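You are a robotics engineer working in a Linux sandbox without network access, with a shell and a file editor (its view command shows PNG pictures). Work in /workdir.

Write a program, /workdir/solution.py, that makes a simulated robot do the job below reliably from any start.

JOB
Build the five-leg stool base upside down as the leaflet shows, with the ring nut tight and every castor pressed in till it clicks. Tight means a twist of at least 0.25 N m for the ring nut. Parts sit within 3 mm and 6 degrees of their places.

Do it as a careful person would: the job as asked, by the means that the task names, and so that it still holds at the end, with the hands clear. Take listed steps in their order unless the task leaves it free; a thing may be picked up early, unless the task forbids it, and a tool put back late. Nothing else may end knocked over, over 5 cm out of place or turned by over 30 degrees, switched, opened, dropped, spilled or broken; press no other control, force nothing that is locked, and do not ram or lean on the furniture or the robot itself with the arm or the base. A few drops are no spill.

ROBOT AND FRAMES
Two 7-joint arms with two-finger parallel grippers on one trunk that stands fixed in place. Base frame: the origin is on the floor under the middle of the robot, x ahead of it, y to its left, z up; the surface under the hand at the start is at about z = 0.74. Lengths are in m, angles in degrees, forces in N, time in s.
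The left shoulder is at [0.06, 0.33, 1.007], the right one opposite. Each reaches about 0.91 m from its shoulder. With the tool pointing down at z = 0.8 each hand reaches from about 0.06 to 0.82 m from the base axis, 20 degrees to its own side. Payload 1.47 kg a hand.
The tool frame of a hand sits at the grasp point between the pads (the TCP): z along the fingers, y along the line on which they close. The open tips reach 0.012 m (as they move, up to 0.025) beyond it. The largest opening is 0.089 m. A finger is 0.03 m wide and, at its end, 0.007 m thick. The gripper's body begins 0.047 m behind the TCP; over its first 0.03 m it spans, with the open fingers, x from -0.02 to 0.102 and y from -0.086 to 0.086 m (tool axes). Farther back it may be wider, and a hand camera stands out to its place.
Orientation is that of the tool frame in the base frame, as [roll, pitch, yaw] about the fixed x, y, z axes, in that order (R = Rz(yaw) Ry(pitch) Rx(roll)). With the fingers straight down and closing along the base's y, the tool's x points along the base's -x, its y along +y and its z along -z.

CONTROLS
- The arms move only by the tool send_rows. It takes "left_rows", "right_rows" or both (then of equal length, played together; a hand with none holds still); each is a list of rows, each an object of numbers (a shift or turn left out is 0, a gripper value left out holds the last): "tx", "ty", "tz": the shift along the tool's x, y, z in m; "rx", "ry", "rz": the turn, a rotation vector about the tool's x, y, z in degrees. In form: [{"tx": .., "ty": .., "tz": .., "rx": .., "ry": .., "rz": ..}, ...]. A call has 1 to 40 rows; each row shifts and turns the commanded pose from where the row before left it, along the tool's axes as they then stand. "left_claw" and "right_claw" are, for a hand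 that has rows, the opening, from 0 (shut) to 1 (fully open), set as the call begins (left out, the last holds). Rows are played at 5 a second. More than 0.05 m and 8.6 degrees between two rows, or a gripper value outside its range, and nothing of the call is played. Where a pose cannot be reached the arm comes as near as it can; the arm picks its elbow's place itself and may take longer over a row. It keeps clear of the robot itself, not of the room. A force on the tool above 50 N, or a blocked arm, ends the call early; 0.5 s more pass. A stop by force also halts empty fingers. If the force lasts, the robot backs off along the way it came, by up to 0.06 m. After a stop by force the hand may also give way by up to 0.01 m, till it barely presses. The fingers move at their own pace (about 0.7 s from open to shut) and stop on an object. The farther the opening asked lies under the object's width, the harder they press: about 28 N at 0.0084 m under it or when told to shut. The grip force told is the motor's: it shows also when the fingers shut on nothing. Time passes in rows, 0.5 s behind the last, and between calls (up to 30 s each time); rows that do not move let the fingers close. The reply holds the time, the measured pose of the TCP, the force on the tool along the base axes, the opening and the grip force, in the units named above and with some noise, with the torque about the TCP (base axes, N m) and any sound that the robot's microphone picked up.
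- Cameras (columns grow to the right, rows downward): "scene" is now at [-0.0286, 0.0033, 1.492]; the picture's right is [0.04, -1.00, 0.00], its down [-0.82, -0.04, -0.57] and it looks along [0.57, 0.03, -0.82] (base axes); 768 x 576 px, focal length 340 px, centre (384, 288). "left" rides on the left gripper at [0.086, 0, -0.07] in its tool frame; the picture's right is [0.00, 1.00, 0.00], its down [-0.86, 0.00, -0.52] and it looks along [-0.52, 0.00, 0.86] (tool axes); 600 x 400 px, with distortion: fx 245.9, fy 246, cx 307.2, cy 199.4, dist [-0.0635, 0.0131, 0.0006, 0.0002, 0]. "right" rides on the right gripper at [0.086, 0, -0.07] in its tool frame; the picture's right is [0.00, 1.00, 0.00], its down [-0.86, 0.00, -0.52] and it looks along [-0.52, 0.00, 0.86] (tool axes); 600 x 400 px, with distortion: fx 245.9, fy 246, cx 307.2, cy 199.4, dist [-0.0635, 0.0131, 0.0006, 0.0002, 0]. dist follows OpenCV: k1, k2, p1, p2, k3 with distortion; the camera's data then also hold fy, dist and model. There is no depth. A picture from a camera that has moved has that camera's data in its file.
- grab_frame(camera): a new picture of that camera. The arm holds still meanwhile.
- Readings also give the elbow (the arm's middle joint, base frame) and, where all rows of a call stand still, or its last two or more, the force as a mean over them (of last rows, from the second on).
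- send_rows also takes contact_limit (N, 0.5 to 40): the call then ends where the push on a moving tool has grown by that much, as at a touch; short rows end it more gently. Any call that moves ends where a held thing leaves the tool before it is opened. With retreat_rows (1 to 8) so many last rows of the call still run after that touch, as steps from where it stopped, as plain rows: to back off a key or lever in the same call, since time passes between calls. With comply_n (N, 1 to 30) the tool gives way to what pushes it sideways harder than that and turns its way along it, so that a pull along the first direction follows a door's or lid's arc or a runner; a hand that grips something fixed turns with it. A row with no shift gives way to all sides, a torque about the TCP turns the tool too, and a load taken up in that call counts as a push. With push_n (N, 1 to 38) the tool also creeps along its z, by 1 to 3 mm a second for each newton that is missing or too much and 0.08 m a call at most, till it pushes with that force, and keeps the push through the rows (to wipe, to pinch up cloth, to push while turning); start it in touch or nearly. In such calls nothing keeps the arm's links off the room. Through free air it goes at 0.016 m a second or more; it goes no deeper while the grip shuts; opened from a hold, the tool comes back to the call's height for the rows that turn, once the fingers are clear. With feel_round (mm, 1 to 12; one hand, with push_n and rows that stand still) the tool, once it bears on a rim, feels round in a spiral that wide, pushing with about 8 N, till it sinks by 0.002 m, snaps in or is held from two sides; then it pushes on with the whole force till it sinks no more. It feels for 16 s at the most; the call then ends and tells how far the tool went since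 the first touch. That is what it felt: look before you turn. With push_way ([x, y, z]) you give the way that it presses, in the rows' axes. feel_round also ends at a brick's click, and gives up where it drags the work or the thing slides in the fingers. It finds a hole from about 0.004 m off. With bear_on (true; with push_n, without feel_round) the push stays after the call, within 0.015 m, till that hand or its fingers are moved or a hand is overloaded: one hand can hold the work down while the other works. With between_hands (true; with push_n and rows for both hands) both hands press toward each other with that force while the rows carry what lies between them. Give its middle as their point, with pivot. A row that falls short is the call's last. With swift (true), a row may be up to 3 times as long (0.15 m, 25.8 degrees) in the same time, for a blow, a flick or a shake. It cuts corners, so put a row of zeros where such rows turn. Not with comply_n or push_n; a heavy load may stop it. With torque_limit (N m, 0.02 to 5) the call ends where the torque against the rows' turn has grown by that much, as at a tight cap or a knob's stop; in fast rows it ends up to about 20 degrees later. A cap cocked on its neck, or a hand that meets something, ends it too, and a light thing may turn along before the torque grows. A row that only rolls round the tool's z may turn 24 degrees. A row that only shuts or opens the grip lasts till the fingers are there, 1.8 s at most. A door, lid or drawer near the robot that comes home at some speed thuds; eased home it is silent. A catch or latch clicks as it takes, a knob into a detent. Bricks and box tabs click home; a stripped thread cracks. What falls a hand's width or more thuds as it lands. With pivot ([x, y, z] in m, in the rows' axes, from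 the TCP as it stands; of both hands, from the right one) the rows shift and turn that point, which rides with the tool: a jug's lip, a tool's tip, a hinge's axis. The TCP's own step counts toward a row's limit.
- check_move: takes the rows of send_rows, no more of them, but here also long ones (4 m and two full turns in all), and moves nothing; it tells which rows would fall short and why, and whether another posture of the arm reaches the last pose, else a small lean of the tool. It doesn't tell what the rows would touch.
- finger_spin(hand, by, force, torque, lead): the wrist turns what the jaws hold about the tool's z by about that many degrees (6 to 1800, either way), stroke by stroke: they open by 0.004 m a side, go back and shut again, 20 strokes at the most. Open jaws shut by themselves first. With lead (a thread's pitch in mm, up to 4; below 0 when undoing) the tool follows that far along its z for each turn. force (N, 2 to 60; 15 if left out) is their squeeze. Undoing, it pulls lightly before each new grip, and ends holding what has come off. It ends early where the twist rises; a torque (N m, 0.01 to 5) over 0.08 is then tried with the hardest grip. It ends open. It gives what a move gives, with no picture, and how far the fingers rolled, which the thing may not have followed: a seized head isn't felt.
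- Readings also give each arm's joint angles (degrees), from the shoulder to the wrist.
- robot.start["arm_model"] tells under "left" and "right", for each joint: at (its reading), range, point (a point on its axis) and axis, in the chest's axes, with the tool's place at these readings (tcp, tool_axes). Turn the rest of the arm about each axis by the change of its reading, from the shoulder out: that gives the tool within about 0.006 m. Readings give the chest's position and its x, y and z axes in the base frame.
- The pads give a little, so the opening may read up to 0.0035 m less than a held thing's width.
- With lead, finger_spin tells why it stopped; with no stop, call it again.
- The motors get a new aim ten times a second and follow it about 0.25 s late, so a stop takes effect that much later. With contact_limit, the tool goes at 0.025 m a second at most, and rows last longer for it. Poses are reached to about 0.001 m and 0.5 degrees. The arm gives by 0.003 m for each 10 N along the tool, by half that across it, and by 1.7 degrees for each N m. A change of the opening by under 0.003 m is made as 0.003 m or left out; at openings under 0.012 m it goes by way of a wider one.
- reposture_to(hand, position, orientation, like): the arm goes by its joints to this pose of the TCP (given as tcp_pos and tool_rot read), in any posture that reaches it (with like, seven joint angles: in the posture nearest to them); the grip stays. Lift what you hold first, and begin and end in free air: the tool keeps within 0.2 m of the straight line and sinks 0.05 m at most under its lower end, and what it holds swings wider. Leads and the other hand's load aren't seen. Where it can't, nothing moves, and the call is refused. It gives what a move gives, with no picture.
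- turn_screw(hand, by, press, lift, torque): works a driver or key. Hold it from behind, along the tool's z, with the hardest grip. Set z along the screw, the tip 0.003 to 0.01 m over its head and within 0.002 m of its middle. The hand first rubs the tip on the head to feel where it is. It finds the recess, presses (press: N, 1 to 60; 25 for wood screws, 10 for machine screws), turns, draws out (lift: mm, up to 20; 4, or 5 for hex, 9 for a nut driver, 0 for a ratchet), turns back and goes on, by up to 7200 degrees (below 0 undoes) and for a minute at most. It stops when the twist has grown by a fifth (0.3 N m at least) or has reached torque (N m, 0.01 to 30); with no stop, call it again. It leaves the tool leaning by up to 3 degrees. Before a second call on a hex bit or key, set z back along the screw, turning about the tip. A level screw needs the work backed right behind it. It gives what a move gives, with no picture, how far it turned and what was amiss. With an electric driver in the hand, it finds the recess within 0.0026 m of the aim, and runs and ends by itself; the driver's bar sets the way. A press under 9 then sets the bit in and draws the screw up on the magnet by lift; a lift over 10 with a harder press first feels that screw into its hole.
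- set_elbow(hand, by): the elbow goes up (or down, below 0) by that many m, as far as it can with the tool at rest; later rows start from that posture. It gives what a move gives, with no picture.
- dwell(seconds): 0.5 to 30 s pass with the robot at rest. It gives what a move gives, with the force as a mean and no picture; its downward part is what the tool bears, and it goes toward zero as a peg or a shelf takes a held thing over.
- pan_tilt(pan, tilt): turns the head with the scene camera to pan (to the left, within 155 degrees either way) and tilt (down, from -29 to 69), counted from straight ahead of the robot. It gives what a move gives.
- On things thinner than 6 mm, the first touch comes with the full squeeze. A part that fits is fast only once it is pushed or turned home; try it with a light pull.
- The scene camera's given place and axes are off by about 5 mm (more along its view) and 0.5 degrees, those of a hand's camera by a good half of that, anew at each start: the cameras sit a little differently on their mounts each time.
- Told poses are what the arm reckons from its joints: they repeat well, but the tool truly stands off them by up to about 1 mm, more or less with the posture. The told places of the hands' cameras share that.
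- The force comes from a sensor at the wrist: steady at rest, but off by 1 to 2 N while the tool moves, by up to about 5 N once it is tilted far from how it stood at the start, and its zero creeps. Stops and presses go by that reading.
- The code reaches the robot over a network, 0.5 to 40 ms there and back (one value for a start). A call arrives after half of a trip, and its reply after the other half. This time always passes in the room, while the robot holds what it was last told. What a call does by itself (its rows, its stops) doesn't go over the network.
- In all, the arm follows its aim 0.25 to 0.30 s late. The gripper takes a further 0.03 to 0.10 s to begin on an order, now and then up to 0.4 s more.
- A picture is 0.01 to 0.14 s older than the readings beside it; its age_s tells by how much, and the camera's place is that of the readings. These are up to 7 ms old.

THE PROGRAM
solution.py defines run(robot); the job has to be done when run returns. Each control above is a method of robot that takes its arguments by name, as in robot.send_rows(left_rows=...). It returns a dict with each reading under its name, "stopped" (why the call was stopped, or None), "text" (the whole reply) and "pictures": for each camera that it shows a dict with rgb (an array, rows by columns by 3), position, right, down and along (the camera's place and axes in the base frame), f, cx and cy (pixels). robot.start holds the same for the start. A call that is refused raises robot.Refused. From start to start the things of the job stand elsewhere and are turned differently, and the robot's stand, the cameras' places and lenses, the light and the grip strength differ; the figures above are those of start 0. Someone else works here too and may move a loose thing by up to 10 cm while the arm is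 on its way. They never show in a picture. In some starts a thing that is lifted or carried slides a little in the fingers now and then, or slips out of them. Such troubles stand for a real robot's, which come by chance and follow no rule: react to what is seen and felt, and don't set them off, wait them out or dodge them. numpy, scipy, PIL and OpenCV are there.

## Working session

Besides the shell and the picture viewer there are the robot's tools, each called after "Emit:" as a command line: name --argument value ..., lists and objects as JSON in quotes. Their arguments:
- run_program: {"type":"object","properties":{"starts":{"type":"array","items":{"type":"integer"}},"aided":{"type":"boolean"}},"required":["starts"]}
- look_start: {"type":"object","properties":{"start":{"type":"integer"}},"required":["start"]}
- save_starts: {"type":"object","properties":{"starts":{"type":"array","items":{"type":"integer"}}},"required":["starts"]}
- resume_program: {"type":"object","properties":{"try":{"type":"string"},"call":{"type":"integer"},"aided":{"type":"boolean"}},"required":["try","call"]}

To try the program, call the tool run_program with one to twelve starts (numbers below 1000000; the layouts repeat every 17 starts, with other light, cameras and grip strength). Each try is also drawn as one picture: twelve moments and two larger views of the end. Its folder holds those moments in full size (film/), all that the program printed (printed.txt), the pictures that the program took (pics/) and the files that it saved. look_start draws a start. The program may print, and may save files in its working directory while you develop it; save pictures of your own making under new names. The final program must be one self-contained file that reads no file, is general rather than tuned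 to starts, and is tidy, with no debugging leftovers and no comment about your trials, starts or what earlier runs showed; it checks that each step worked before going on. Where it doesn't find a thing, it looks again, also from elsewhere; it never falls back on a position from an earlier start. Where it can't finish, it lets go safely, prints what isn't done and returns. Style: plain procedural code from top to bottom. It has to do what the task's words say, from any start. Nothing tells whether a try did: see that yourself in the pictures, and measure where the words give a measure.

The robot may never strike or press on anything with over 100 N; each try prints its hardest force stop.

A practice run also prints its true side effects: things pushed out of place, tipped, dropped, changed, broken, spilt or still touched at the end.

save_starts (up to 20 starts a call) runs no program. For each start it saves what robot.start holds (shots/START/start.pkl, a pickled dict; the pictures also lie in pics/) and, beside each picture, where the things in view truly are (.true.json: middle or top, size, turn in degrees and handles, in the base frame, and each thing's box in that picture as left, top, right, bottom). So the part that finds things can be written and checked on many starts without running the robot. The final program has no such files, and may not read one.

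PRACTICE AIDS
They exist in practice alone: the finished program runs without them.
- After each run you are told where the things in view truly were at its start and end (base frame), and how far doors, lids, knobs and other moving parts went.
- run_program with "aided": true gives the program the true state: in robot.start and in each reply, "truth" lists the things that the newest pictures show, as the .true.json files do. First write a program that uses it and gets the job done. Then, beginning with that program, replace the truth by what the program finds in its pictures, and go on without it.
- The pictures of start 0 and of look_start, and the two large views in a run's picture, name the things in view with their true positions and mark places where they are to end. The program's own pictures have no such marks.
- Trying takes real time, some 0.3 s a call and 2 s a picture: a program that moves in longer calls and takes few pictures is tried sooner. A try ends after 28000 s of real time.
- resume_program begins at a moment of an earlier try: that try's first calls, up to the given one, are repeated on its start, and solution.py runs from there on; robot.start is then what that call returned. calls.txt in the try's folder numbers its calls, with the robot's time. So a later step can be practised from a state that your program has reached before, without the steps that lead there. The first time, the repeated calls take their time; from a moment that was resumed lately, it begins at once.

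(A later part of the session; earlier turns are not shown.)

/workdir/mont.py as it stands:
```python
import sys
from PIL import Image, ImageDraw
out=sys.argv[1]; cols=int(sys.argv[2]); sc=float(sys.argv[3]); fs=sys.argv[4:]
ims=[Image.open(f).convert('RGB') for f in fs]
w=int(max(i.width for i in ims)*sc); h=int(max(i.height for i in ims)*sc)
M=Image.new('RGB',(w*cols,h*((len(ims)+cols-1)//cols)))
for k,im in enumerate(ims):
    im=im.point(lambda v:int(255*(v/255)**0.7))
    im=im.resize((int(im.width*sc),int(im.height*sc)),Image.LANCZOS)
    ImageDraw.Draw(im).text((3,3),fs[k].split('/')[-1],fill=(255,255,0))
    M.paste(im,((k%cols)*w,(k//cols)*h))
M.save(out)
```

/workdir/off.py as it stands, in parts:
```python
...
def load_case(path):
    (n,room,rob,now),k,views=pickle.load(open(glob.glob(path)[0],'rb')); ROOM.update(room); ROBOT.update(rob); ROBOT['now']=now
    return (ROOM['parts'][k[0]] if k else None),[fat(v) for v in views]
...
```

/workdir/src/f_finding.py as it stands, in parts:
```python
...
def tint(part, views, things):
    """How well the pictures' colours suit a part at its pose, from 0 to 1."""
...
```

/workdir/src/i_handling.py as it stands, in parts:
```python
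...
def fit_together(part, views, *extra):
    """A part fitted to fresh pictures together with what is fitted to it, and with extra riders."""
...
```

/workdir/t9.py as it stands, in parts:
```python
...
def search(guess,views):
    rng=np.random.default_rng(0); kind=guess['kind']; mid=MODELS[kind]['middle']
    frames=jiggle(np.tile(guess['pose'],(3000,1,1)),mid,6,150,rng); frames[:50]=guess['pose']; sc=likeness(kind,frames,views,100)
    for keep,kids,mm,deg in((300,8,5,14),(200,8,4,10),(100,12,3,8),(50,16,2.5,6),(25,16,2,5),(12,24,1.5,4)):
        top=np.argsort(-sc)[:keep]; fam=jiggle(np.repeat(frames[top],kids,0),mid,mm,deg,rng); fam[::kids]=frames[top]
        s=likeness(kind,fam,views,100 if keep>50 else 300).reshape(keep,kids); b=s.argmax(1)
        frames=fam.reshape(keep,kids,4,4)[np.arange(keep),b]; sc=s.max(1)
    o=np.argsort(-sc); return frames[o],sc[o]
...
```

```bash
cd /workdir && R=runs/024_start102; python mont.py /tmp/m.png 3 0.6 $R/o0526held.jpg $R/o0535held.jpg $R/o0679see.jpg; python - <<'E'
import glob,re,numpy as np,collections
D=collections.defaultdict(list); H=collections.defaultdict(list); T=[]; W=collections.defaultdict(list)
for f in glob.glob('runs/02[234]_*/dev.txt'):
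    last=None
    for l in open(f):
        m=re.search(r'held (\w+) \[(.*?)\] (\S+) (\[.*?\]) w (\S+)',l)
        if m: last=(m[1],float(m[3]),float(m[5]),f[5:17],l.split()[0])
        if ' offset ' in l and last: D[last[0]].append(last[1:]); 
        m=re.search(r'height (\w+) (\S+) .* (\S+)$',l)
        if m: H[m[1]].append((float(m[3]),m[2]))
        m=re.search(r'tamp insert (\S+)',l)
        if m: T.append(float(m[1]))
for k,v in D.items(): print(k,len(v),'share',sorted(x[0] for x in v)[:8],'med',np.median([x[0] for x in v]),'w',sorted(x[1] for x in v)[:4],sorted(x[1] for x in v)[-3:])
for k,v in H.items(): print(k,len(v),sorted(v)[:6],np.median([x[0] for x in v]))
print(len(T),np.percentile(T,[0,2,10,50,90,100]))
E
```

```text
leg 154 share [0.45, 0.48, 0.48, 0.48, 0.49, 0.49, 0.5, 0.52] med 0.58 w [33.8, 33.8, 33.8, 33.8] [34.6, 34.6, 34.8]
plate 30 share [0.53, 0.54, 0.55, 0.55, 0.56, 0.56, 0.56, 0.57] med 0.595 w [49.9, 49.9, 49.9, 50.0] [52.1, 52.1, 52.1]
nut 30 share [0.4, 0.42, 0.42, 0.42, 0.43, 0.43, 0.43, 0.44] med 0.47 w [55.2, 55.2, 55.2, 55.2] [56.9, 57.0, 57.0]
insert 151 share [0.44, 0.44, 0.45, 0.47, 0.47, 0.48, 0.49, 0.49] med 0.59 w [19.4, 22.6, 22.6, 22.6] [23.8, 23.8, 23.8]
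castor 151 share [0.25, 0.33, 0.36, 0.36, 0.38, 0.39, 0.39, 0.4] med 0.51 w [47.9, 47.9, 47.9, 47.9] [54.5, 54.5, 54.7]
leg 150 [(0.24, '-1.5'), (0.26, '-0.8'), (0.26, '-1.8'), (0.27, '-1.4'), (0.27, '-1.5'), (0.29, '-0.7')] 0.685
plate 30 [(0.62, '2.0'), (0.62, '2.1'), (0.63, '1.9'), (0.64, '1.6'), (0.64, '2.0'), (0.64, '2.2')] 0.66
nut 60 [(0.2, '0.3'), (0.25, '0.6'), (0.49, '0.3'), (0.5, '0.3'), (0.5, '0.8'), (0.5, '0.9')] 0.56
insert 150 [(0.35, '12.8'), (0.64, '-0.3'), (0.65, '4.0'), (0.66, '1.5'), (0.67, '1.3'), (0.67, '3.6')] 0.74
68 [-5.3   -0.432  0.2    1.3    2.     2.5  ]
```

View /tmp/m.png

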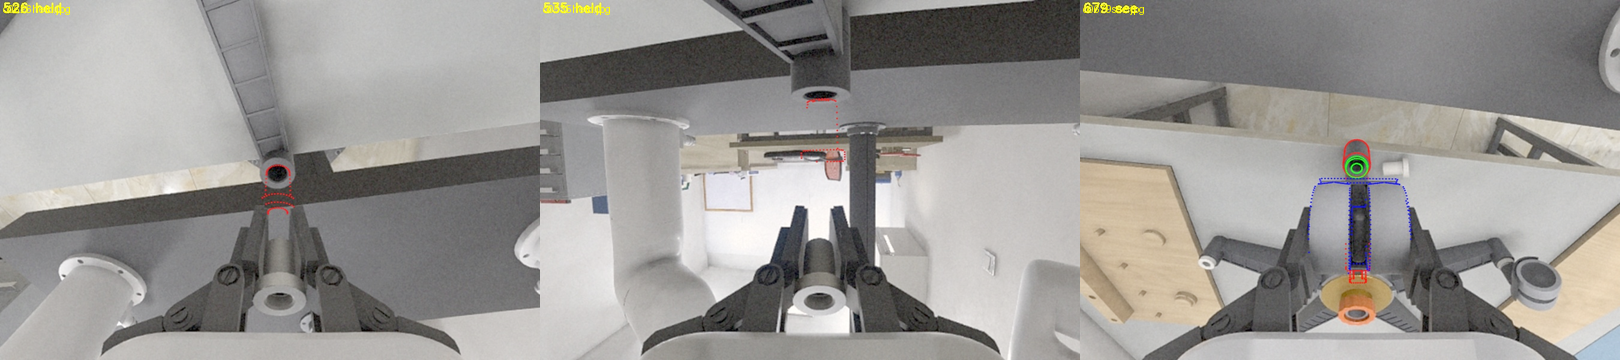

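```bash
cd /workdir && export OMP_NUM_THREADS=1; grep -n "press \|snap\|SWIVEL\|lowered\|stool\|STEADY\|line_up leg" runs/024_start100/dev.txt | tail -32 | cut -c1-150; cat > t45.py <<'E'
exec(open('off.py').read())
out=[]
for run in sorted(glob.glob('runs/02[34]_*')):
    L=open(run+'/dev.txt').read().split('\n'); step=None
    for i,l in enumerate(L):
        if 'FIT_' in l: step=l.split()[2]; first=[]
        if step=='FIT_CASTOR' and ' see leg ' in l: first.append(int(l[1:].split()[0]))
        if step=='FIT_CASTOR' and ' offset ' in l and first:
            r=[]
            for n in first:
                try: part,views=load_case(f'{run}/c{n:04d}see.pkl')
                except Exception: continue
                if not see(part,views): continue
                f=fit_together(part,views)['riders']
                if f: r.append((round(float(f[0]['share']),2),round(float(tint(f[0],views,[part])),2)))
            out.append((max(r,default=(9,9)),r,run[-3:],n)); first=[]
for o in sorted(out)[:14]: print(*o)
print(len(out),np.median([o[0][0] for o in out]))
E
python t45.py
```

```text
165:[353 t578]     stool [0.6, 0.5, 0.1, 0.1, 0.5] [0.61, 0.65, 0.67, 0.64, 0.65, 0.57, 0.62]
179:[384 t646]   line_up leg [806.1, 159.6, 763.9] lean 15 cost 0.0
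190:[396 t654]     lowered [-0.5, -0.1, 0.6]
202:[421 t693]   line_up leg [551.2, 272.7, 764.2] lean 15 cost 0.0
209:[427 t698]     lowered [-0.1, 0.1, -0.0]
219:[451 t738]   line_up leg [776.0, -118.5, 763.7] lean 15 cost 0.0
226:[457 t743]     lowered [-0.2, 0.1, -0.4]
236:[481 t779]   line_up leg [364.7, 64.9, 764.1] lean 0 cost 0.0
243:[487 t784]     lowered [-0.1, -0.1, -0.5]
252:[509 t815]   line_up leg [503.0, -175.5, 764.2] lean 15 cost 0.0
261:[518 t821]     lowered [-0.5, -1.0, -0.3]
281:[572 t922]   line_up leg [803.6, 158.2, 762.1] lean 30 cost 0.0
290:[582 t930]     lowered [0.0, -0.9, 2.1]
291:[584 t931]   press [0.0, -0.9, 2.1] turn [0.1, -0.3, -0.2]
296:[589 t938]        left {} F [-5.4, 1.8, 19.2] w 48.0 z 830.6 Tz 0.03 heard: snap
312:[633 t1030]   line_up leg [551.5, 269.9, 762.4] lean 15 cost 0.0
319:[640 t1037]     lowered [0.4, 0.4, 2.7]
320:[642 t1038]   press [0.3, 0.3, 2.7] turn [0.0, 0.0, 0.3]
323:[645 t1042]        left {} F [-3.7, 1.9, 21.6] w 48.4 z 833.6 Tz 0.02 heard: snap
331:[663 t1070]   line_up leg [773.0, -117.2, 761.9] lean 30 cost 0.0
340:[673 t1078]     lowered [-0.6, 1.1, 3.9]
341:[675 t1079]   press [-0.6, 1.1, 3.9] turn [-0.2, 0.1, -0.1]
346:[680 t1085]        right {} F [-6.2, -1.5, 20.1] w 48.0 z 829.4 Tz 0.02 heard: snap
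352:[694 t1108]   line_up leg [365.9, 64.3, 762.3] lean 0 cost 0.0
361:[704 t1117]     lowered [-0.2, 0.4, 3.7]
362:[706 t1118]   press [-0.3, 0.4, 3.8] turn [-0.0, 0.1, -0.2]
364:[708 t1121]        right {} F [-4.4, -4.9, 18.1] w 48.0 z 833.1 Tz -0.13 heard: snap
383:[764 t1227]   line_up leg [502.9, -172.2, 762.4] lean 30 cost 0.0
390:[771 t1234]     lowered [0.9, 0.9, 3.3]
391:[773 t1234]   press [0.8, 1.0, 3.3] turn [-0.1, 0.1, -0.0]
393:[775 t1237]        right {} F [-5.2, -1.9, 19.1] w 48.0 z 832.6 Tz 0.08 heard: snap
396:[791 t1255]     stool [0.3, -0.2, 0.5, -0.1, -0.1] [0.6, 0.65, 0.53, 0.59, 0.57, 0.5, 0.58]
(0.18, 0.0) [(0.18, 0.0), (0.13, 0.0)] 102 682
(0.18, 0.0) [(0.18, 0.0), (0.13, 0.0), (0.13, 0.0), (0.11, 0.0)] t99 1017
(0.2, 0.0) [(0.2, 0.0), (0.14, 0.0), (0.19, 0.0), (0.16, 0.0)] t99 951
(0.23, 0.0) [(0.07, 0.0), (0.07, 0.0), (0.07, 0.0), (0.23, 0.0)] t99 1178
(0.38, 0.18) [(0.38, 0.18)] 110 632
(0.44, 0.0) [(0.44, 0.0), (0.21, 0.0), (0.29, 0.0), (0.26, 0.0)] t99 700
(0.57, 0.47) [(0.57, 0.47)] t87 879
(0.62, 0.4) [(0.62, 0.4)] t89 669
(0.64, 0.46) [(0.64, 0.46), (0.63, 0.36), (0.63, 0.38), (0.58, 0.31)] t83 1002
(0.65, 0.05) [(0.65, 0.05), (0.64, 0.03)] t99 667
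(0.65, 0.79) [(0.65, 0.79)] 113 460
(0.66, 0.46) [(0.66, 0.46)] t87 846
(0.67, 0.0) [(0.67, 0.0), (0.66, 0.0), (0.64, 0.0), (0.66, 0.0)] t87 956
(0.67, 0.78) [(0.67, 0.78), (0.65, 0.5)] 113 494
102 0.73
```

```bash
cd /workdir && cp -r src src_024 2>/dev/null; wc -l src/*.py && cat dev_common.py && cat ed.py lg.sh
```

```text
    83 src/a_geometry.py
   182 src/b_arm.py
   115 src/c_shapes.py
   119 src/d_models.py
   225 src/e_sight.py
   363 src/f_finding.py
   226 src/g_motion.py
   252 src/h_grasps.py
   346 src/i_handling.py
   435 src/j_job.py
  2346 total
import pickle, json, glob, sys, time, os, traceback
for f in sorted(glob.glob(SRC+'/[a-z]_*.py')): exec(compile(open(f).read(),f,'exec'))
DEV={'calls':0,'pics':0,'log':open('dev.txt','w',1),'t0':time.time()}
def dlog(*a): print(f"[{DEV['calls']} t{ROBOT['now']['t']:.0f}]",*a,file=DEV['log'])
def r1(x,k=1000): return np.round(np.asarray(x)*k,1).tolist()
def six(T): return r1(T[:3,3])+r1(Rotation.from_matrix(T[:3,:3]).as_rotvec(degrees=True),1)
def dsix(A,B): return r1(B[:3,3]-A[:3,3])+r1(Rotation.from_matrix(B[:3,:3]@A[:3,:3].T).as_rotvec(degrees=True),1)
_command=command
def command(name,**a):
    DEV['calls']+=1
    if ROBOT['now']['t']>3600: raise RuntimeError('too long')
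    try: r=_command(name,**a)
    except ROBOT['link'].Refused as e: dlog('    REFUSED',name,str(e)[:200]); raise
    if name=='grab_frame':
        DEV['pic']=r['pictures'][a['camera']]; DEV['truth']=r.get('truth'); return r
    h=a.get('hand') or ('left' if 'left_rows' in a else 'right')
    extra={k:(np.round(v,2).tolist()) for k,v in a.items() if not k.endswith('rows') and k not in('hand','like','position','orientation')}
    txt=' | '.join(l for l in r['text'].split('\n') if not l.startswith(('left','right','t:','chest','head ')))
    if DEV.get('verbose') and a.get(h+'_rows',[{}])[0] and r['%s_contact_force'%h][2]>3 or r.get('stopped') or name not in('send_rows','reposture_to') or any(k in a for k in('contact_limit','push_n','comply_n','torque_limit')) or 'heard' in r['text'] or 'short' in txt:
        dlog('     ',name if name!='send_rows' else '',h,extra,'F',r1(reading(h,'contact_force'),1),'w',r1(opening(h)),'z',r1(tool(h)[2,3]),'Tz',reading(h,'wrist_torque')[2],txt[:200])
    if name=='reposture_to':
        d=np.abs(np.array(a['like'])-reading(h,'joint angles')).max()
        if d>8: dlog('      POSTURE off by',round(d),h,r1(a['like'],1),r1(reading(h,'joint angles'),1))
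    return r
_make_view=make_view
def make_view(camera,picture):
    v=_make_view(camera,picture); v['call']=DEV['calls']; return v
def gam(rgb,g=0.7): return (255*(rgb[:,:,::-1]/255.)**g).astype(np.uint8)
def shot(view,parts,name='',s=1.5):
    im=cv2.resize(gam(view['rgb']),None,fx=s,fy=s,interpolation=cv2.INTER_CUBIC); cam=camera_of(view)
    for k,part in enumerate(parts):
        T=inverse(cam)@part['pose']; pts,_=seen_edges(view,part['kind'],T,[p for p in parts if p is not part])
        for u in (pixels(view,apply(T,pts))+.5)*s-.5: cv2.circle(im,(int(u[0]*8),int(u[1]*8)),6,((0,0,255),(0,255,0),(255,0,0))[min(k,2)],-1,cv2.LINE_AA,3)
    cv2.putText(im,f"{view['call']} {name}",(5,20),0,.7,(0,255,255),2); cv2.imwrite(f"o{view['call']:04d}{name}.jpg",im)
def slim(v): return {k:x for k,x in v.items() if k not in('paints','slopes')}
def fat(v):
    smooth=cv2.GaussianBlur(v['rgb'].astype(np.float32),(0,0),0.7); v['slopes']=[np.rint(cv2.Sobel(smooth,cv2.CV_32F,dx,1-dx,scale=2)).astype(np.int16) for dx in (1,0)]; return v
def state(): return (DEV['calls'],ROOM,{k:ROBOT[k] for k in ROBOT if k not in('link','now')},{k:x for k,x in ROBOT['now'].items() if k not in('pictures','truth')})
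def checkpoint(name): pickle.dump(state(),open(f'ck_{name}.pkl','wb'))
def restore(robot,path):
    n,room,rob,_=pickle.load(open(path,'rb')); DEV['calls']=n; ROOM.update(room); ROBOT.update(rob); ROBOT['link']=robot; ROBOT['now']=robot.start
def case(name,part,views): pickle.dump((state(),[k for k,p in enumerate(ROOM['parts']) if p is part],[slim(v) for v in views]),open(f"c{DEV['calls']:04d}{name}.pkl",'wb'))
_refit=refit
def refit(*a,**k):
    r=_refit(*a,**k); DEV['shares'].append(round(float(r["share"]),2)); DEV['last']=r; return r
DEV['shares']=[]
_see=see
def see(part,views,*a,**k):
    DEV['shares']=[]; T=part['pose']; case('see',part,views[:4]); ok=_see(part,views,*a,**k)
    dlog('    see',part['kind'],ok,DEV['shares'][:8],dsix(T,part['pose']))
    if views: shot(views[0],[part]+riders_of(part)+[p for p in ROBOT['held'].values() if p is not part],'see')
    return ok
_see_held=see_held
def see_held(hand,view):
    DEV['shares']=[]; p=ROBOT['held'][hand]; T=p['gripped']; case('held',p,[view])
    try: return _see_held(hand,view)
    finally: dlog('    held',p['kind'],DEV['shares'][:1],max(DEV['shares']),dsix(T,p['in_hand']),'w',r1(opening(hand))); shot(view,[p],'held')
_hos=height_over_seat
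def height_over_seat(hand,part,place):
    DEV['shares']=[]; r=_hos(hand,part,place); dlog('    height',part['kind'],r1(r),DEV['shares'],round(DEV['last']['riders'][-1]['share'],2)); return r
_grip=grip
def grip(hand,part,grasp):
    T=part['pose']@grasp['pose']; dlog('  grip',hand,part['kind'],r1(part['pose'][:3,3]),r1(part['pose'][2,:3],1),grasp['use'],'cost %.1f lean %.0f w %.0f'%(grasp['cost'],angle_between(T[:3,2],-Z),1000*grasp['width'])); r=_grip(hand,part,grasp); dlog('    gripped',r,'w',r1(opening(hand))); return r
_line_up=line_up
def line_up(hand,place):
    T=tool_over(hand,place,0); dlog('  line_up',(place['base'] or {}).get('kind'),r1(pose_of(place)[:3,3]),'lean %.0f cost %.1f'%(angle_between(T[:3,2],-Z),place['cost'])); _line_up(hand,place); dlog('    offset',r1(offset_from(hand,place)))
_lower=lower
def lower(hand,place,*a):
    try: return _lower(hand,place,*a)
    finally:
        dlog('    lowered',r1(offset_from(hand,place)))
        if ROBOT['held'][hand]['kind']=='castor': case('low',ROBOT['held'][hand],[look(hand)])
_ff=full_fit
def full_fit(guess,views,things):
    r=_ff(guess,views,things)
    if any(guess is p for p in ROOM['parts']):
        case('hunt',guess,views); dlog('    fit',guess['kind'],len(views),round(float(r['share']),2),r1(r['pose'][2,:3],1),r.get('firm',''))
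        if guess['kind']=='castor': shot(views[0],[r],'hunt')
    return r
_tamp=tamp
def tamp(part,top,force):
    r=_tamp(part,top,force); dlog('    tamp',part['kind'],r1(r)); return r
_ph=press_home
def press_home(hand,castor,seat,*a):
    dlog('  press',r1(offset_from(hand,seat)),'turn',dsix(pose_of(seat),tool(hand)@castor['in_hand'])[3:]); DEV['verbose']=True
    try: _ph(hand,castor,seat,*a)
    finally: DEV['verbose']=False
def traced(name):
    f=globals()[name]
    def g(*a,**k):
        if name[:4] in('fit_','set_','star','scre','stra'): checkpoint(f"{DEV['calls']:04d}{name}")
        dlog(name.upper(),*[x['kind'] for x in a if isinstance(x,dict) and 'kind' in x],'real %.0f cpu %.0f'%(time.time()-DEV['t0'],time.process_time()))
        try: return f(*a,**k)
        except Failed as e: dlog('FAILED',name,e); raise
    globals()[name]=g
for name in 'survey set_hub fit_leg fit_plate start_nut screw_nut straighten_legs fit_insert fit_castor recover hunt make_room put_aside steady swivel look_again find_stool give_up'.split():
    if name in globals(): traced(name)
_survey=survey
def survey():
    _survey(); dlog('room',r1([ROOM['front'],ROOM['wall']]),six(ROOM['leaflet']),[six(m) for m in ROBOT['mount'].values()])
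    for k in COUNTS: dlog('  ',k,*[f"{r1(middle_of(p))}/{p['share']:.2f}{'F'*p['firm']}" for p in parts_of(k)])
_crooked=crooked_legs
def crooked_legs(hub):
    r=_crooked(hub); dlog('    stool',[dsix(hub['pose']@l['seat'],l['pose'])[5] for l in parts_of('leg')],[round(float(f["share"]),2) for f in DEV['last']['riders']]); return r
_put=put
def put(hand,place):
    T=tool_over(hand,place,0); dlog('  put',r1(pose_of(place)[:3,3]),r1(pose_of(place)[2,:3],1),'lean %.0f cost %.1f'%(angle_between(T[:3,2],-Z),place['cost']),place['giver'] or ''); _put(hand,place)
_nf=note_found
def note_found(part,fit): dlog('    found',part['kind'],round(fit['share'],2),dsix(part['pose'],fit['pose']),fit.get('firm')); _nf(part,fit)
_twist=twist_up
def twist_up(hand):
    r=_twist(hand); dlog('    twist_up',r,reading(hand,'wrist_torque'),reading(other(hand),'contact_force')); return r
_run=run
def run(robot):
    try: _run(robot)
    except Exception: dlog(traceback.format_exc()); print(traceback.format_exc()[-400:])
    import resource; dlog('END real %.0f cpu %.0f mem %d'%(time.time()-DEV['t0'],time.process_time(),resource.getrusage(0).ru_maxrss//1024))
class Ed:
    def __init__(s,p): s.p='/workdir/'+p; s.s=open(s.p).read()
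    def rep(s,a,b):
        assert s.s.count(a)==1,(s.s.count(a),a); s.s=s.s.replace(a,b); return s
    def sub(s,a,b,new):
        i=s.s.index(a); j=s.s.index(b,i+1) if b else len(s.s); s.s=s.s[:i]+new+s.s[j:]; return s
    def __enter__(s): return s
    def __exit__(s,t,*a):
        if t is None: open(s.p,'w').write(s.s)
#!/bin/bash
# lg.sh run from to
awk -v a=${2:-0} -v b=${3:-99999} '{n=substr($1,2)+0; if($1 !~ /^\[/ || (n>=a && n<=b)) print}' runs/$1/dev.txt | sed -e "s/stopped in row \([0-9]*\) ([a-z]* hand): the force on the tool changed by as much.*/STOP\1/" -e "s/stopped in row \([0-9]*\) ([a-z]* hand): the torque grew.*/TSTOP\1/" -e "s/'//g" -e 's/contact_limit/cl/; s/comply_n/cn/; s/-0\.0\([],]\)/0\1/g; s/\.0\([],]\)/\1/g; s/, / /g; s/   */  /g' | sed -E "s/np.float64\(([^)]*)\)/\1/g; s/^\[([0-9]+) t[0-9]+\] */\1 /; s/ real [0-9]+ cpu [0-9]+//; s/([ \[-])0\./\1./g" | cut -c1-${4:-200}
```

```bash
cd /workdir && cat src/a_geometry.py src/b_arm.py src/c_shapes.py
```

```text
import heapq

import cv2
import numpy as np
from scipy import ndimage, optimize
from scipy.spatial.transform import Rotation

HANDS = ("left", "right")
X, Y, Z = np.eye(3)

# What the program knows: the robot's last readings and what it has seen of the room.
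ROBOT = {"link": None, "now": None, "arm": {}, "mount": {}, "rest": {}, "held": {}, "heard": ""}
ROOM = {"table": 0.74, "front": None, "wall": None, "leaflet": None, "parts": []}


class Failed(Exception):
    """A step did not work."""


def require(condition, trouble):
    if not condition:
        raise Failed(trouble)


# ---------------------------------------------------------------- poses

def pose(rotation=None, place=(0, 0, 0)):
    result = np.eye(4)
    if rotation is not None:
        result[:3, :3] = rotation
    result[:3, 3] = place
    return result


def shift(x=0.0, y=0.0, z=0.0):
    return pose(None, (x, y, z))


def turn(axis, degrees):
    return pose(Rotation.from_rotvec(np.radians(degrees) * np.asarray(axis, float)).as_matrix())


def nudge(six):
    """The pose for a shift and a rotation vector (m, rad), or a stack of poses for a stack of them."""
    six = np.asarray(six, float)
    result = np.tile(np.eye(4), (*six.shape[:-1], 1, 1))
    result[..., :3, :3], result[..., :3, 3] = Rotation.from_rotvec(six[..., 3:]).as_matrix(), six[..., :3]
    return result


def inverse(frame):
    return np.linalg.inv(frame)


def apply(frame, points):
    """Points carried by one pose or by a stack of poses."""
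    return points @ np.swapaxes(frame[..., :3, :3], -1, -2) + frame[..., None, :3, 3]


def unit(vectors):
    return vectors / np.maximum(np.linalg.norm(vectors, axis=-1, keepdims=True), 1e-12)


def length(vectors):
    return np.linalg.norm(vectors, axis=-1)


def angle_between(a, b):
    return np.degrees(np.arccos(np.clip(np.sum(unit(a) * unit(b), -1), -1, 1)))


def turn_between(a, b):
    """Degrees between the orientations of two poses."""
    return np.degrees(Rotation.from_matrix(a[:3, :3].T @ b[:3, :3]).magnitude())


def heading_of(vector):
    return np.degrees(np.arctan2(vector[1], vector[0]))


def downward(place, heading, pitch=0.0, roll=0.0):
    """A tool pose: fingers down, camera toward heading, then pitched and rolled."""
    return shift(*place) @ turn(Z, heading) @ turn(X, 180) @ turn(Y, pitch) @ turn(X, roll)
# ---------------------------------------------------------------- the arms

FULL_OPENING = 0.0889


def command(name, **arguments):
    """Call the robot and keep its readings and what it heard."""
    reply = getattr(ROBOT["link"], name)(**arguments)
    ROBOT["heard"] += "".join(line for line in reply["text"].splitlines() if line.startswith("heard"))
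    if "left_tcp_pos" in reply:
        ROBOT["now"] = reply
    return reply


def clicked():
    """Whether a castor was heard to snap in, and not to pop out again."""
    return ROBOT["heard"].rfind("snap") > ROBOT["heard"].rfind("pop")


def reading(hand, name):
    return np.array(ROBOT["now"][hand + "_" + name], float)


def tool(hand):
    rotation = Rotation.from_euler("xyz", reading(hand, "tool_rot"), degrees=True)
    return pose(rotation.as_matrix(), reading(hand, "tcp_pos"))


def joints(hand):
    return np.radians(reading(hand, "joint angles"))


def opening(hand):
    return float(reading(hand, "gripper_width"))


def other(hand):
    return HANDS[hand == "left"]


def shoulder(hand):
    return ROBOT["arm"][hand]["point"][0]


def learn_arms(start):
    chest = pose(np.array(start["chest axes"]).T, start["chest position"])
    for hand in HANDS:
        model = start["arm_model"][hand]
        axes = Rotation.from_matrix(np.array(model["tool_axes"]).T).as_matrix()
        ROBOT["arm"][hand] = {
            "at": np.radians(model["at"]),
            "range": np.radians(model["range"]),
            "point": apply(chest, np.array(model["point"])),
            "axis": unit(np.array(model["axis"]) @ chest[:3, :3].T),
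            "tool": chest @ pose(axes, model["tcp"]),
            "side": 1 if hand == "right" else -1,
        }


def forward(hand, postures):
    """Tool poses, joint points and joint axes for a stack of postures."""
    arm = ROBOT["arm"][hand]
    chain = np.tile(np.eye(4), (len(postures), 1, 1))
    points, axes = [], []
    for j, (point, axis) in enumerate(zip(arm["point"], arm["axis"])):
        points.append(chain[:, :3, :3] @ point + chain[:, :3, 3])
        axes.append(chain[:, :3, :3] @ axis)
        angle = (postures[:, j] - arm["at"][j])[:, None, None]
        cross = np.cross(np.eye(3), axis)
        step = np.tile(np.eye(4), (len(postures), 1, 1))
        step[:, :3, :3] += np.sin(angle) * cross + (1 - np.cos(angle)) * (cross @ cross)
        step[:, :3, 3] = point - step[:, :3, :3] @ point
        chain = chain @ step
    return chain @ arm["tool"], np.stack(points, 1), np.stack(axes, 1)


def settle_joints(hand, targets, postures):
    """Bring postures to the target tool poses with the third joint kept as it is; tells which got there."""
    postures, live = postures.copy(), np.arange(len(postures))
    for _ in range(16):
        tools, points, axes = forward(hand, postures[live])
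        miss = Rotation.from_matrix(targets[live, :3, :3] @ tools[:, :3, :3].transpose(0, 2, 1))
        error = np.hstack([targets[live, :3, 3] - tools[:, :3, 3], 0.3 * miss.as_rotvec()])
        rates = np.concatenate([np.cross(axes, tools[:, None, :3, 3] - points), 0.3 * axes], 2)
        rates[:, 2] = 0
        normal = rates.transpose(0, 2, 1) @ rates + 1e-4 * np.eye(6)
        step = (rates @ np.linalg.solve(normal, error[..., None]))[..., 0]
        postures[live] += step / np.maximum(1, np.abs(step).max(1, keepdims=True) / 0.5)
        postures[:, 3] = np.clip(postures[:, 3], 0.4, np.pi)
        live = live[length(error) > 1e-3]
        if len(live) == 0:
            break
    postures[:, ::2] = (postures[:, ::2] + np.pi) % (2 * np.pi) - np.pi
    return postures, ~np.isin(np.arange(len(postures)), live)


def arm_balls(hand, postures):
    """Balls that cover the arm from the shoulder to the hand: centres and radii."""
    tools, points, axes = forward(hand, postures)
    axes = axes * ROBOT["arm"][hand]["side"]
    root, elbow, wrist = points[:, 0], points[:, 3], points[:, 4]
    tcp, out, along = tools[:, :3, 3], tools[:, :3, 0], tools[:, :3, 2]
    balls = [
        (root + 0.075 * axes[:, 1], 0.06),
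        (root + 0.06 * axes[:, 1] + 0.1 * axes[:, 2], 0.06),
        (root + 0.19 * axes[:, 2], 0.055),
        (elbow, 0.06),
        (elbow - 0.075 * axes[:, 3], 0.055),
        (wrist - 0.25 * axes[:, 4] - 0.05 * axes[:, 3], 0.055),
        (wrist - 0.17 * axes[:, 4], 0.05),
        (wrist - 0.08 * axes[:, 4] - 0.015 * axes[:, 5], 0.055),
        (wrist - 0.02 * axes[:, 5], 0.055),
        (wrist + 0.02 * axes[:, 5], 0.05),
        (tcp - 0.255 * along, 0.05),
        (tcp - 0.19 * along, 0.048),
        (tcp - 0.125 * along, 0.052),
        (tcp - 0.07 * along + 0.08 * out, 0.03),
    ]
    return np.stack([ball[0] for ball in balls], 1), np.array([ball[1] for ball in balls])


def room_gap(points):
    """Distance of points from the table, the walls and the leaflet."""
    x, y, z = np.moveaxis(points, -1, 0)
    behind, aside, _ = np.moveaxis(apply(inverse(ROOM["leaflet"]), points), -1, 0)
    leaflet = np.maximum.reduce([-behind, np.abs(aside) - 0.215, z - ROOM["table"] - 0.28])
    return np.minimum.reduce([z - ROOM["table"], y - ROOM["wall"], ROOM["front"] + 0.72 - x, leaflet])


def arm_gap(hand, postures, beside=None):
    """Least distance of the arm from the room and, given its posture, from the other arm."""
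    centres, radii = arm_balls(hand, postures)
    gap = (room_gap(centres) - radii).min(1)
    if beside is not None:
        others, sizes = arm_balls(other(hand), beside[None])
        between = length(centres[:, :, None] - others) - radii[:, None] - sizes
        gap = np.minimum(gap, between.min((1, 2)) - 0.01)
    return gap


def strain(hand, postures, beside=None):
    """How awkward postures are: near a joint's end, stretched, folded or close to the room."""
    low, high = ROBOT["arm"][hand]["range"].T
    spare = np.degrees(np.minimum(postures - low, high - postures)).min(1)
    angles = np.degrees(postures)
    gap = arm_gap(hand, postures, beside)
    cost = (np.maximum(0, 35 - spare) / 20) ** 2
    cost += (np.maximum(0, 55 - angles[:, 3]) / 20) ** 2
    cost += (np.maximum(0, 25 - np.abs(angles[:, 5])) / 25) ** 2
    cost += (np.maximum(0, 0.06 - gap) / 0.03) ** 2
    cost += (angles[:, 2] / 70) ** 2 + (angles[:, 4] / 150) ** 2
    return np.where((spare > 9) & (gap > 0.015) & (angles[:, 3] > 33), cost, np.inf)


def postures_for(hand, targets, beside=None, near=None, then=None):
    """The easiest posture for each target tool pose, and its strain (inf: out of reach).

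    With then, each posture must also lead on smoothly to that tool pose.
    """
    side = ROBOT["arm"][hand]["side"]
    wrists = targets[:, :3, 3] - 0.247 * targets[:, :3, 2] - shoulder(hand)
    best, least = np.zeros((len(targets), 7)), np.full(len(targets), np.inf)
    for seeds in ([(0, 0)], [(0, 85), (0, -85), (35, 0), (-35, 0), (70, 0), (-70, 0)]):
        which = np.repeat(np.flatnonzero((least > 0.6) & (length(wrists) < 0.76)), len(seeds))
        if len(which) == 0:
            break
        postures = np.resize(np.radians([[0, 10, swing, 90, roll, 70, 0] for swing, roll in seeds]), (len(which), 7))
        postures[:, 0] = side * np.arctan2(wrists[which, 1], wrists[which, 0]) - 0.7 * postures[:, 2]
        rest = forward(hand, postures)[0][:, :3, :3].transpose(0, 2, 1) @ targets[which, :3, :3]
        postures[:, 6] = side * np.arctan2(rest[:, 1, 0] - rest[:, 0, 1], rest[:, 0, 0] + rest[:, 1, 1])
        postures, reached = settle_joints(hand, targets[which], postures)
        cost = np.where(reached, strain(hand, postures, beside), np.inf)
        if then is not None:
            onward, reached = settle_joints(hand, then[which], postures)
            reached &= np.abs(onward - postures).max(1) < 0.8
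            cost = np.where(reached, np.maximum(cost, strain(hand, onward, beside)), np.inf)
        if near is not None:
            cost += np.abs(postures - near).max(1) / 5
        for k in np.argsort(cost)[::-1]:
            if cost[k] < least[which[k]]:
                best[which[k]], least[which[k]] = postures[k], cost[k]
    return best, least
# ---------------------------------------------------------------- solid models (sizes in mm)

def drum(paint, radius, low, high, bore=0.0, top=None, arc=(0, 360), at=np.eye(4), density=1.0):
    """A round piece about z, tapering to the radius top; a piece without paint is a cut."""
    top = radius if top is None else top

    def holds(p):
        rho = np.hypot(p[..., 0], p[..., 1])
        outer = radius + (top - radius) * (p[..., 2] - low) / (high - low)
        inside = (p[..., 2] > low) & (p[..., 2] < high) & (rho < outer) & (rho >= bore)
        if arc[1] - arc[0] < 360:
            inside &= (np.degrees(np.arctan2(p[..., 1], p[..., 0])) - arc[0]) % 360 < arc[1] - arc[0]
        return inside

    def rim(r, z, degrees):
        angle = np.radians(degrees)
        return np.stack([r * np.cos(angle), r * np.sin(angle), z + 0 * angle], -1)

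    rims, lines = [], []
    for r, z in ((radius, low), (top, high), (bore, low), (bore, high)):
        if r > 0:
            count = int((arc[1] - arc[0]) / 360 * (16 + 2.2 * r) * density) + 1
            degrees = arc[0] + (arc[1] - arc[0]) * (np.arange(count) + 0.5) / count
            rims.append((rim(r, z, degrees), rim(1, 0, degrees + 90)))
    if arc[1] - arc[0] < 360:
        lines = [(rim(r, low, end), rim(r, high, end)) for r in (radius, bore) for end in arc]
    return {"paint": paint, "at": at, "holds": holds, "rims": rims, "lines": lines, "side": (radius, top, low, high)}


def brick(paint, start, end, half, low, high, half_end=None, high_end=None, at=np.eye(4)):
    """A block along x that may narrow and slope toward its end."""
    half_end = half if half_end is None else half_end
    high_end = high if high_end is None else high_end

    def holds(p):
        share = (p[..., 0] - start) / (end - start)
        return ((share > 0) & (share < 1) & (np.abs(p[..., 1]) < half + (half_end - half) * share)
                & (p[..., 2] > low) & (p[..., 2] < high + (high_end - high) * share))

    faces = [np.array([[x, -y, low], [x, y, low], [x, y, z], [x, -y, z]], float)
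             for x, y, z in ((start, half, high), (end, half_end, high_end))]
    lines = list(zip(*faces)) + [(face[k], face[k - 1]) for face in faces for k in range(4)]
    return {"paint": paint, "at": at, "holds": holds, "rims": [], "lines": lines, "side": None}


def line(a, b, density):
    """Points along a straight edge, and its direction at each."""
    count = int((np.sqrt(length(b - a)) * 1.3 + 0.37) * density) + 1
    share = (np.arange(count)[:, None] + 0.7) / (count + 0.4)
    return a + (b - a) * share, np.tile(unit(b - a), (count, 1))


def paint_at(pieces, points):
    """For each point the index of the piece that it lies in, or -1."""
    result = np.full(points.shape[:-1], -1, np.int8)
    for index, piece in enumerate(pieces):
        local = (points - piece["at"][:3, 3].astype(points.dtype)) @ piece["at"][:3, :3].astype(points.dtype)
        result[piece["holds"](local)] = index if piece["paint"] else -1
    return result


def build(pieces, cell=1, density=1.0):
    """A model in metres: its sharp edges, round sides, distance field and surface points."""
    curves = [(p["at"], *curve) for p in pieces for curve in p["rims"] + [line(*ends, density) for ends in p["lines"]]]
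    points = np.vstack([apply(at, along) for at, along, _ in curves])
    tangents = np.vstack([direction @ at[:3, :3].T for at, _, direction in curves])
    across = unit(np.cross(tangents, [0.21, 0.37, 0.9]))
    angle = np.radians(np.arange(0, 360, 15))[:, None, None]
    around = np.cos(angle) * across + np.sin(angle) * np.cross(tangents, across)
    free = paint_at(pieces, points + 0.25 * around) < 0
    sharp = (free.mean(0) > 0.57) & (free.mean(0) < 0.92)
    outward = unit((around * free[..., None]).sum(0))

    corner = np.floor(points.min(0)) - 3.5 * cell
    cells = np.indices(np.ceil((points.max(0) - corner) / cell + 4).astype(int), np.float32)
    index = paint_at(pieces, np.moveaxis(cells, 0, -1) * cell + corner.astype(np.float32))
    solid = index >= 0
    field = np.where(solid, 0.5 - ndimage.distance_transform_edt(solid),
                     ndimage.distance_transform_edt(~solid) - 0.5).astype(np.float32)
    skin = np.random.default_rng(0).permutation(np.argwhere(field == -0.5))
    skin = skin[np.sort(np.unique(skin // 4, axis=0, return_index=True)[1])]
    smooth = ndimage.gaussian_filter(field, 1.2)
    normals = unit(np.stack([np.gradient(smooth, axis=k)[tuple(skin.T)] for k in range(3)], 1))
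    return {
        "edges": points[sharp] / 1000, "tangents": tangents[sharp], "outward": outward[sharp],
        "sides": [(p["at"], *p["side"]) for p in pieces if p["side"] and p["paint"]], "density": density,
        "cell": cell / 1000, "corner": corner / 1000, "field": field * (cell / 1000),
        "middle": (np.argwhere(solid).mean(0) * cell + corner) / 1000,
        "skin": ((skin + 0.5 * normals) * cell + corner) / 1000, "normals": normals,
        "paints": np.array([piece["paint"] or "" for piece in pieces])[index[tuple(skin.T)]],
    }


def distance_to(model, points):
    """Signed distance of points (in the model's frame) from its surface."""
    cells = (points - model["corner"]) / model["cell"]
    inner = np.clip(cells, 0, np.array(model["field"].shape) - 1)
    near = model["field"][tuple(np.moveaxis(np.rint(inner).astype(int), -1, 0))]
    return near + length(cells - inner) * model["cell"]


def outline(model, eye):
    """All edges of a model and the horizons of its round sides as seen from eye."""
    points, tangents, outward = [model["edges"]], [model["tangents"]], [model["outward"]]
    for at, radius, top, low, high in model["sides"]:
        local = (eye * 1000 - at[:3, 3]) @ at[:3, :3]
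        level = radius + (top - radius) * (local[2] - low) / (high - low)
        swing = np.arccos(np.clip(level / max(np.hypot(local[0], local[1]), 1e-6), -1, 1))
        for angle in np.arctan2(local[1], local[0]) + np.array([swing, -swing]):
            ray = np.array([np.cos(angle), np.sin(angle), 0])
            along, direction = line(radius * ray + low * Z, top * ray + high * Z, model["density"])
            points.append(apply(at, along) / 1000)
            tangents.append(direction @ at[:3, :3].T)
            outward.append(np.tile(at[:3, :3] @ ray, (len(along), 1)))
    return np.vstack(points), np.vstack(tangents), np.vstack(outward)
```

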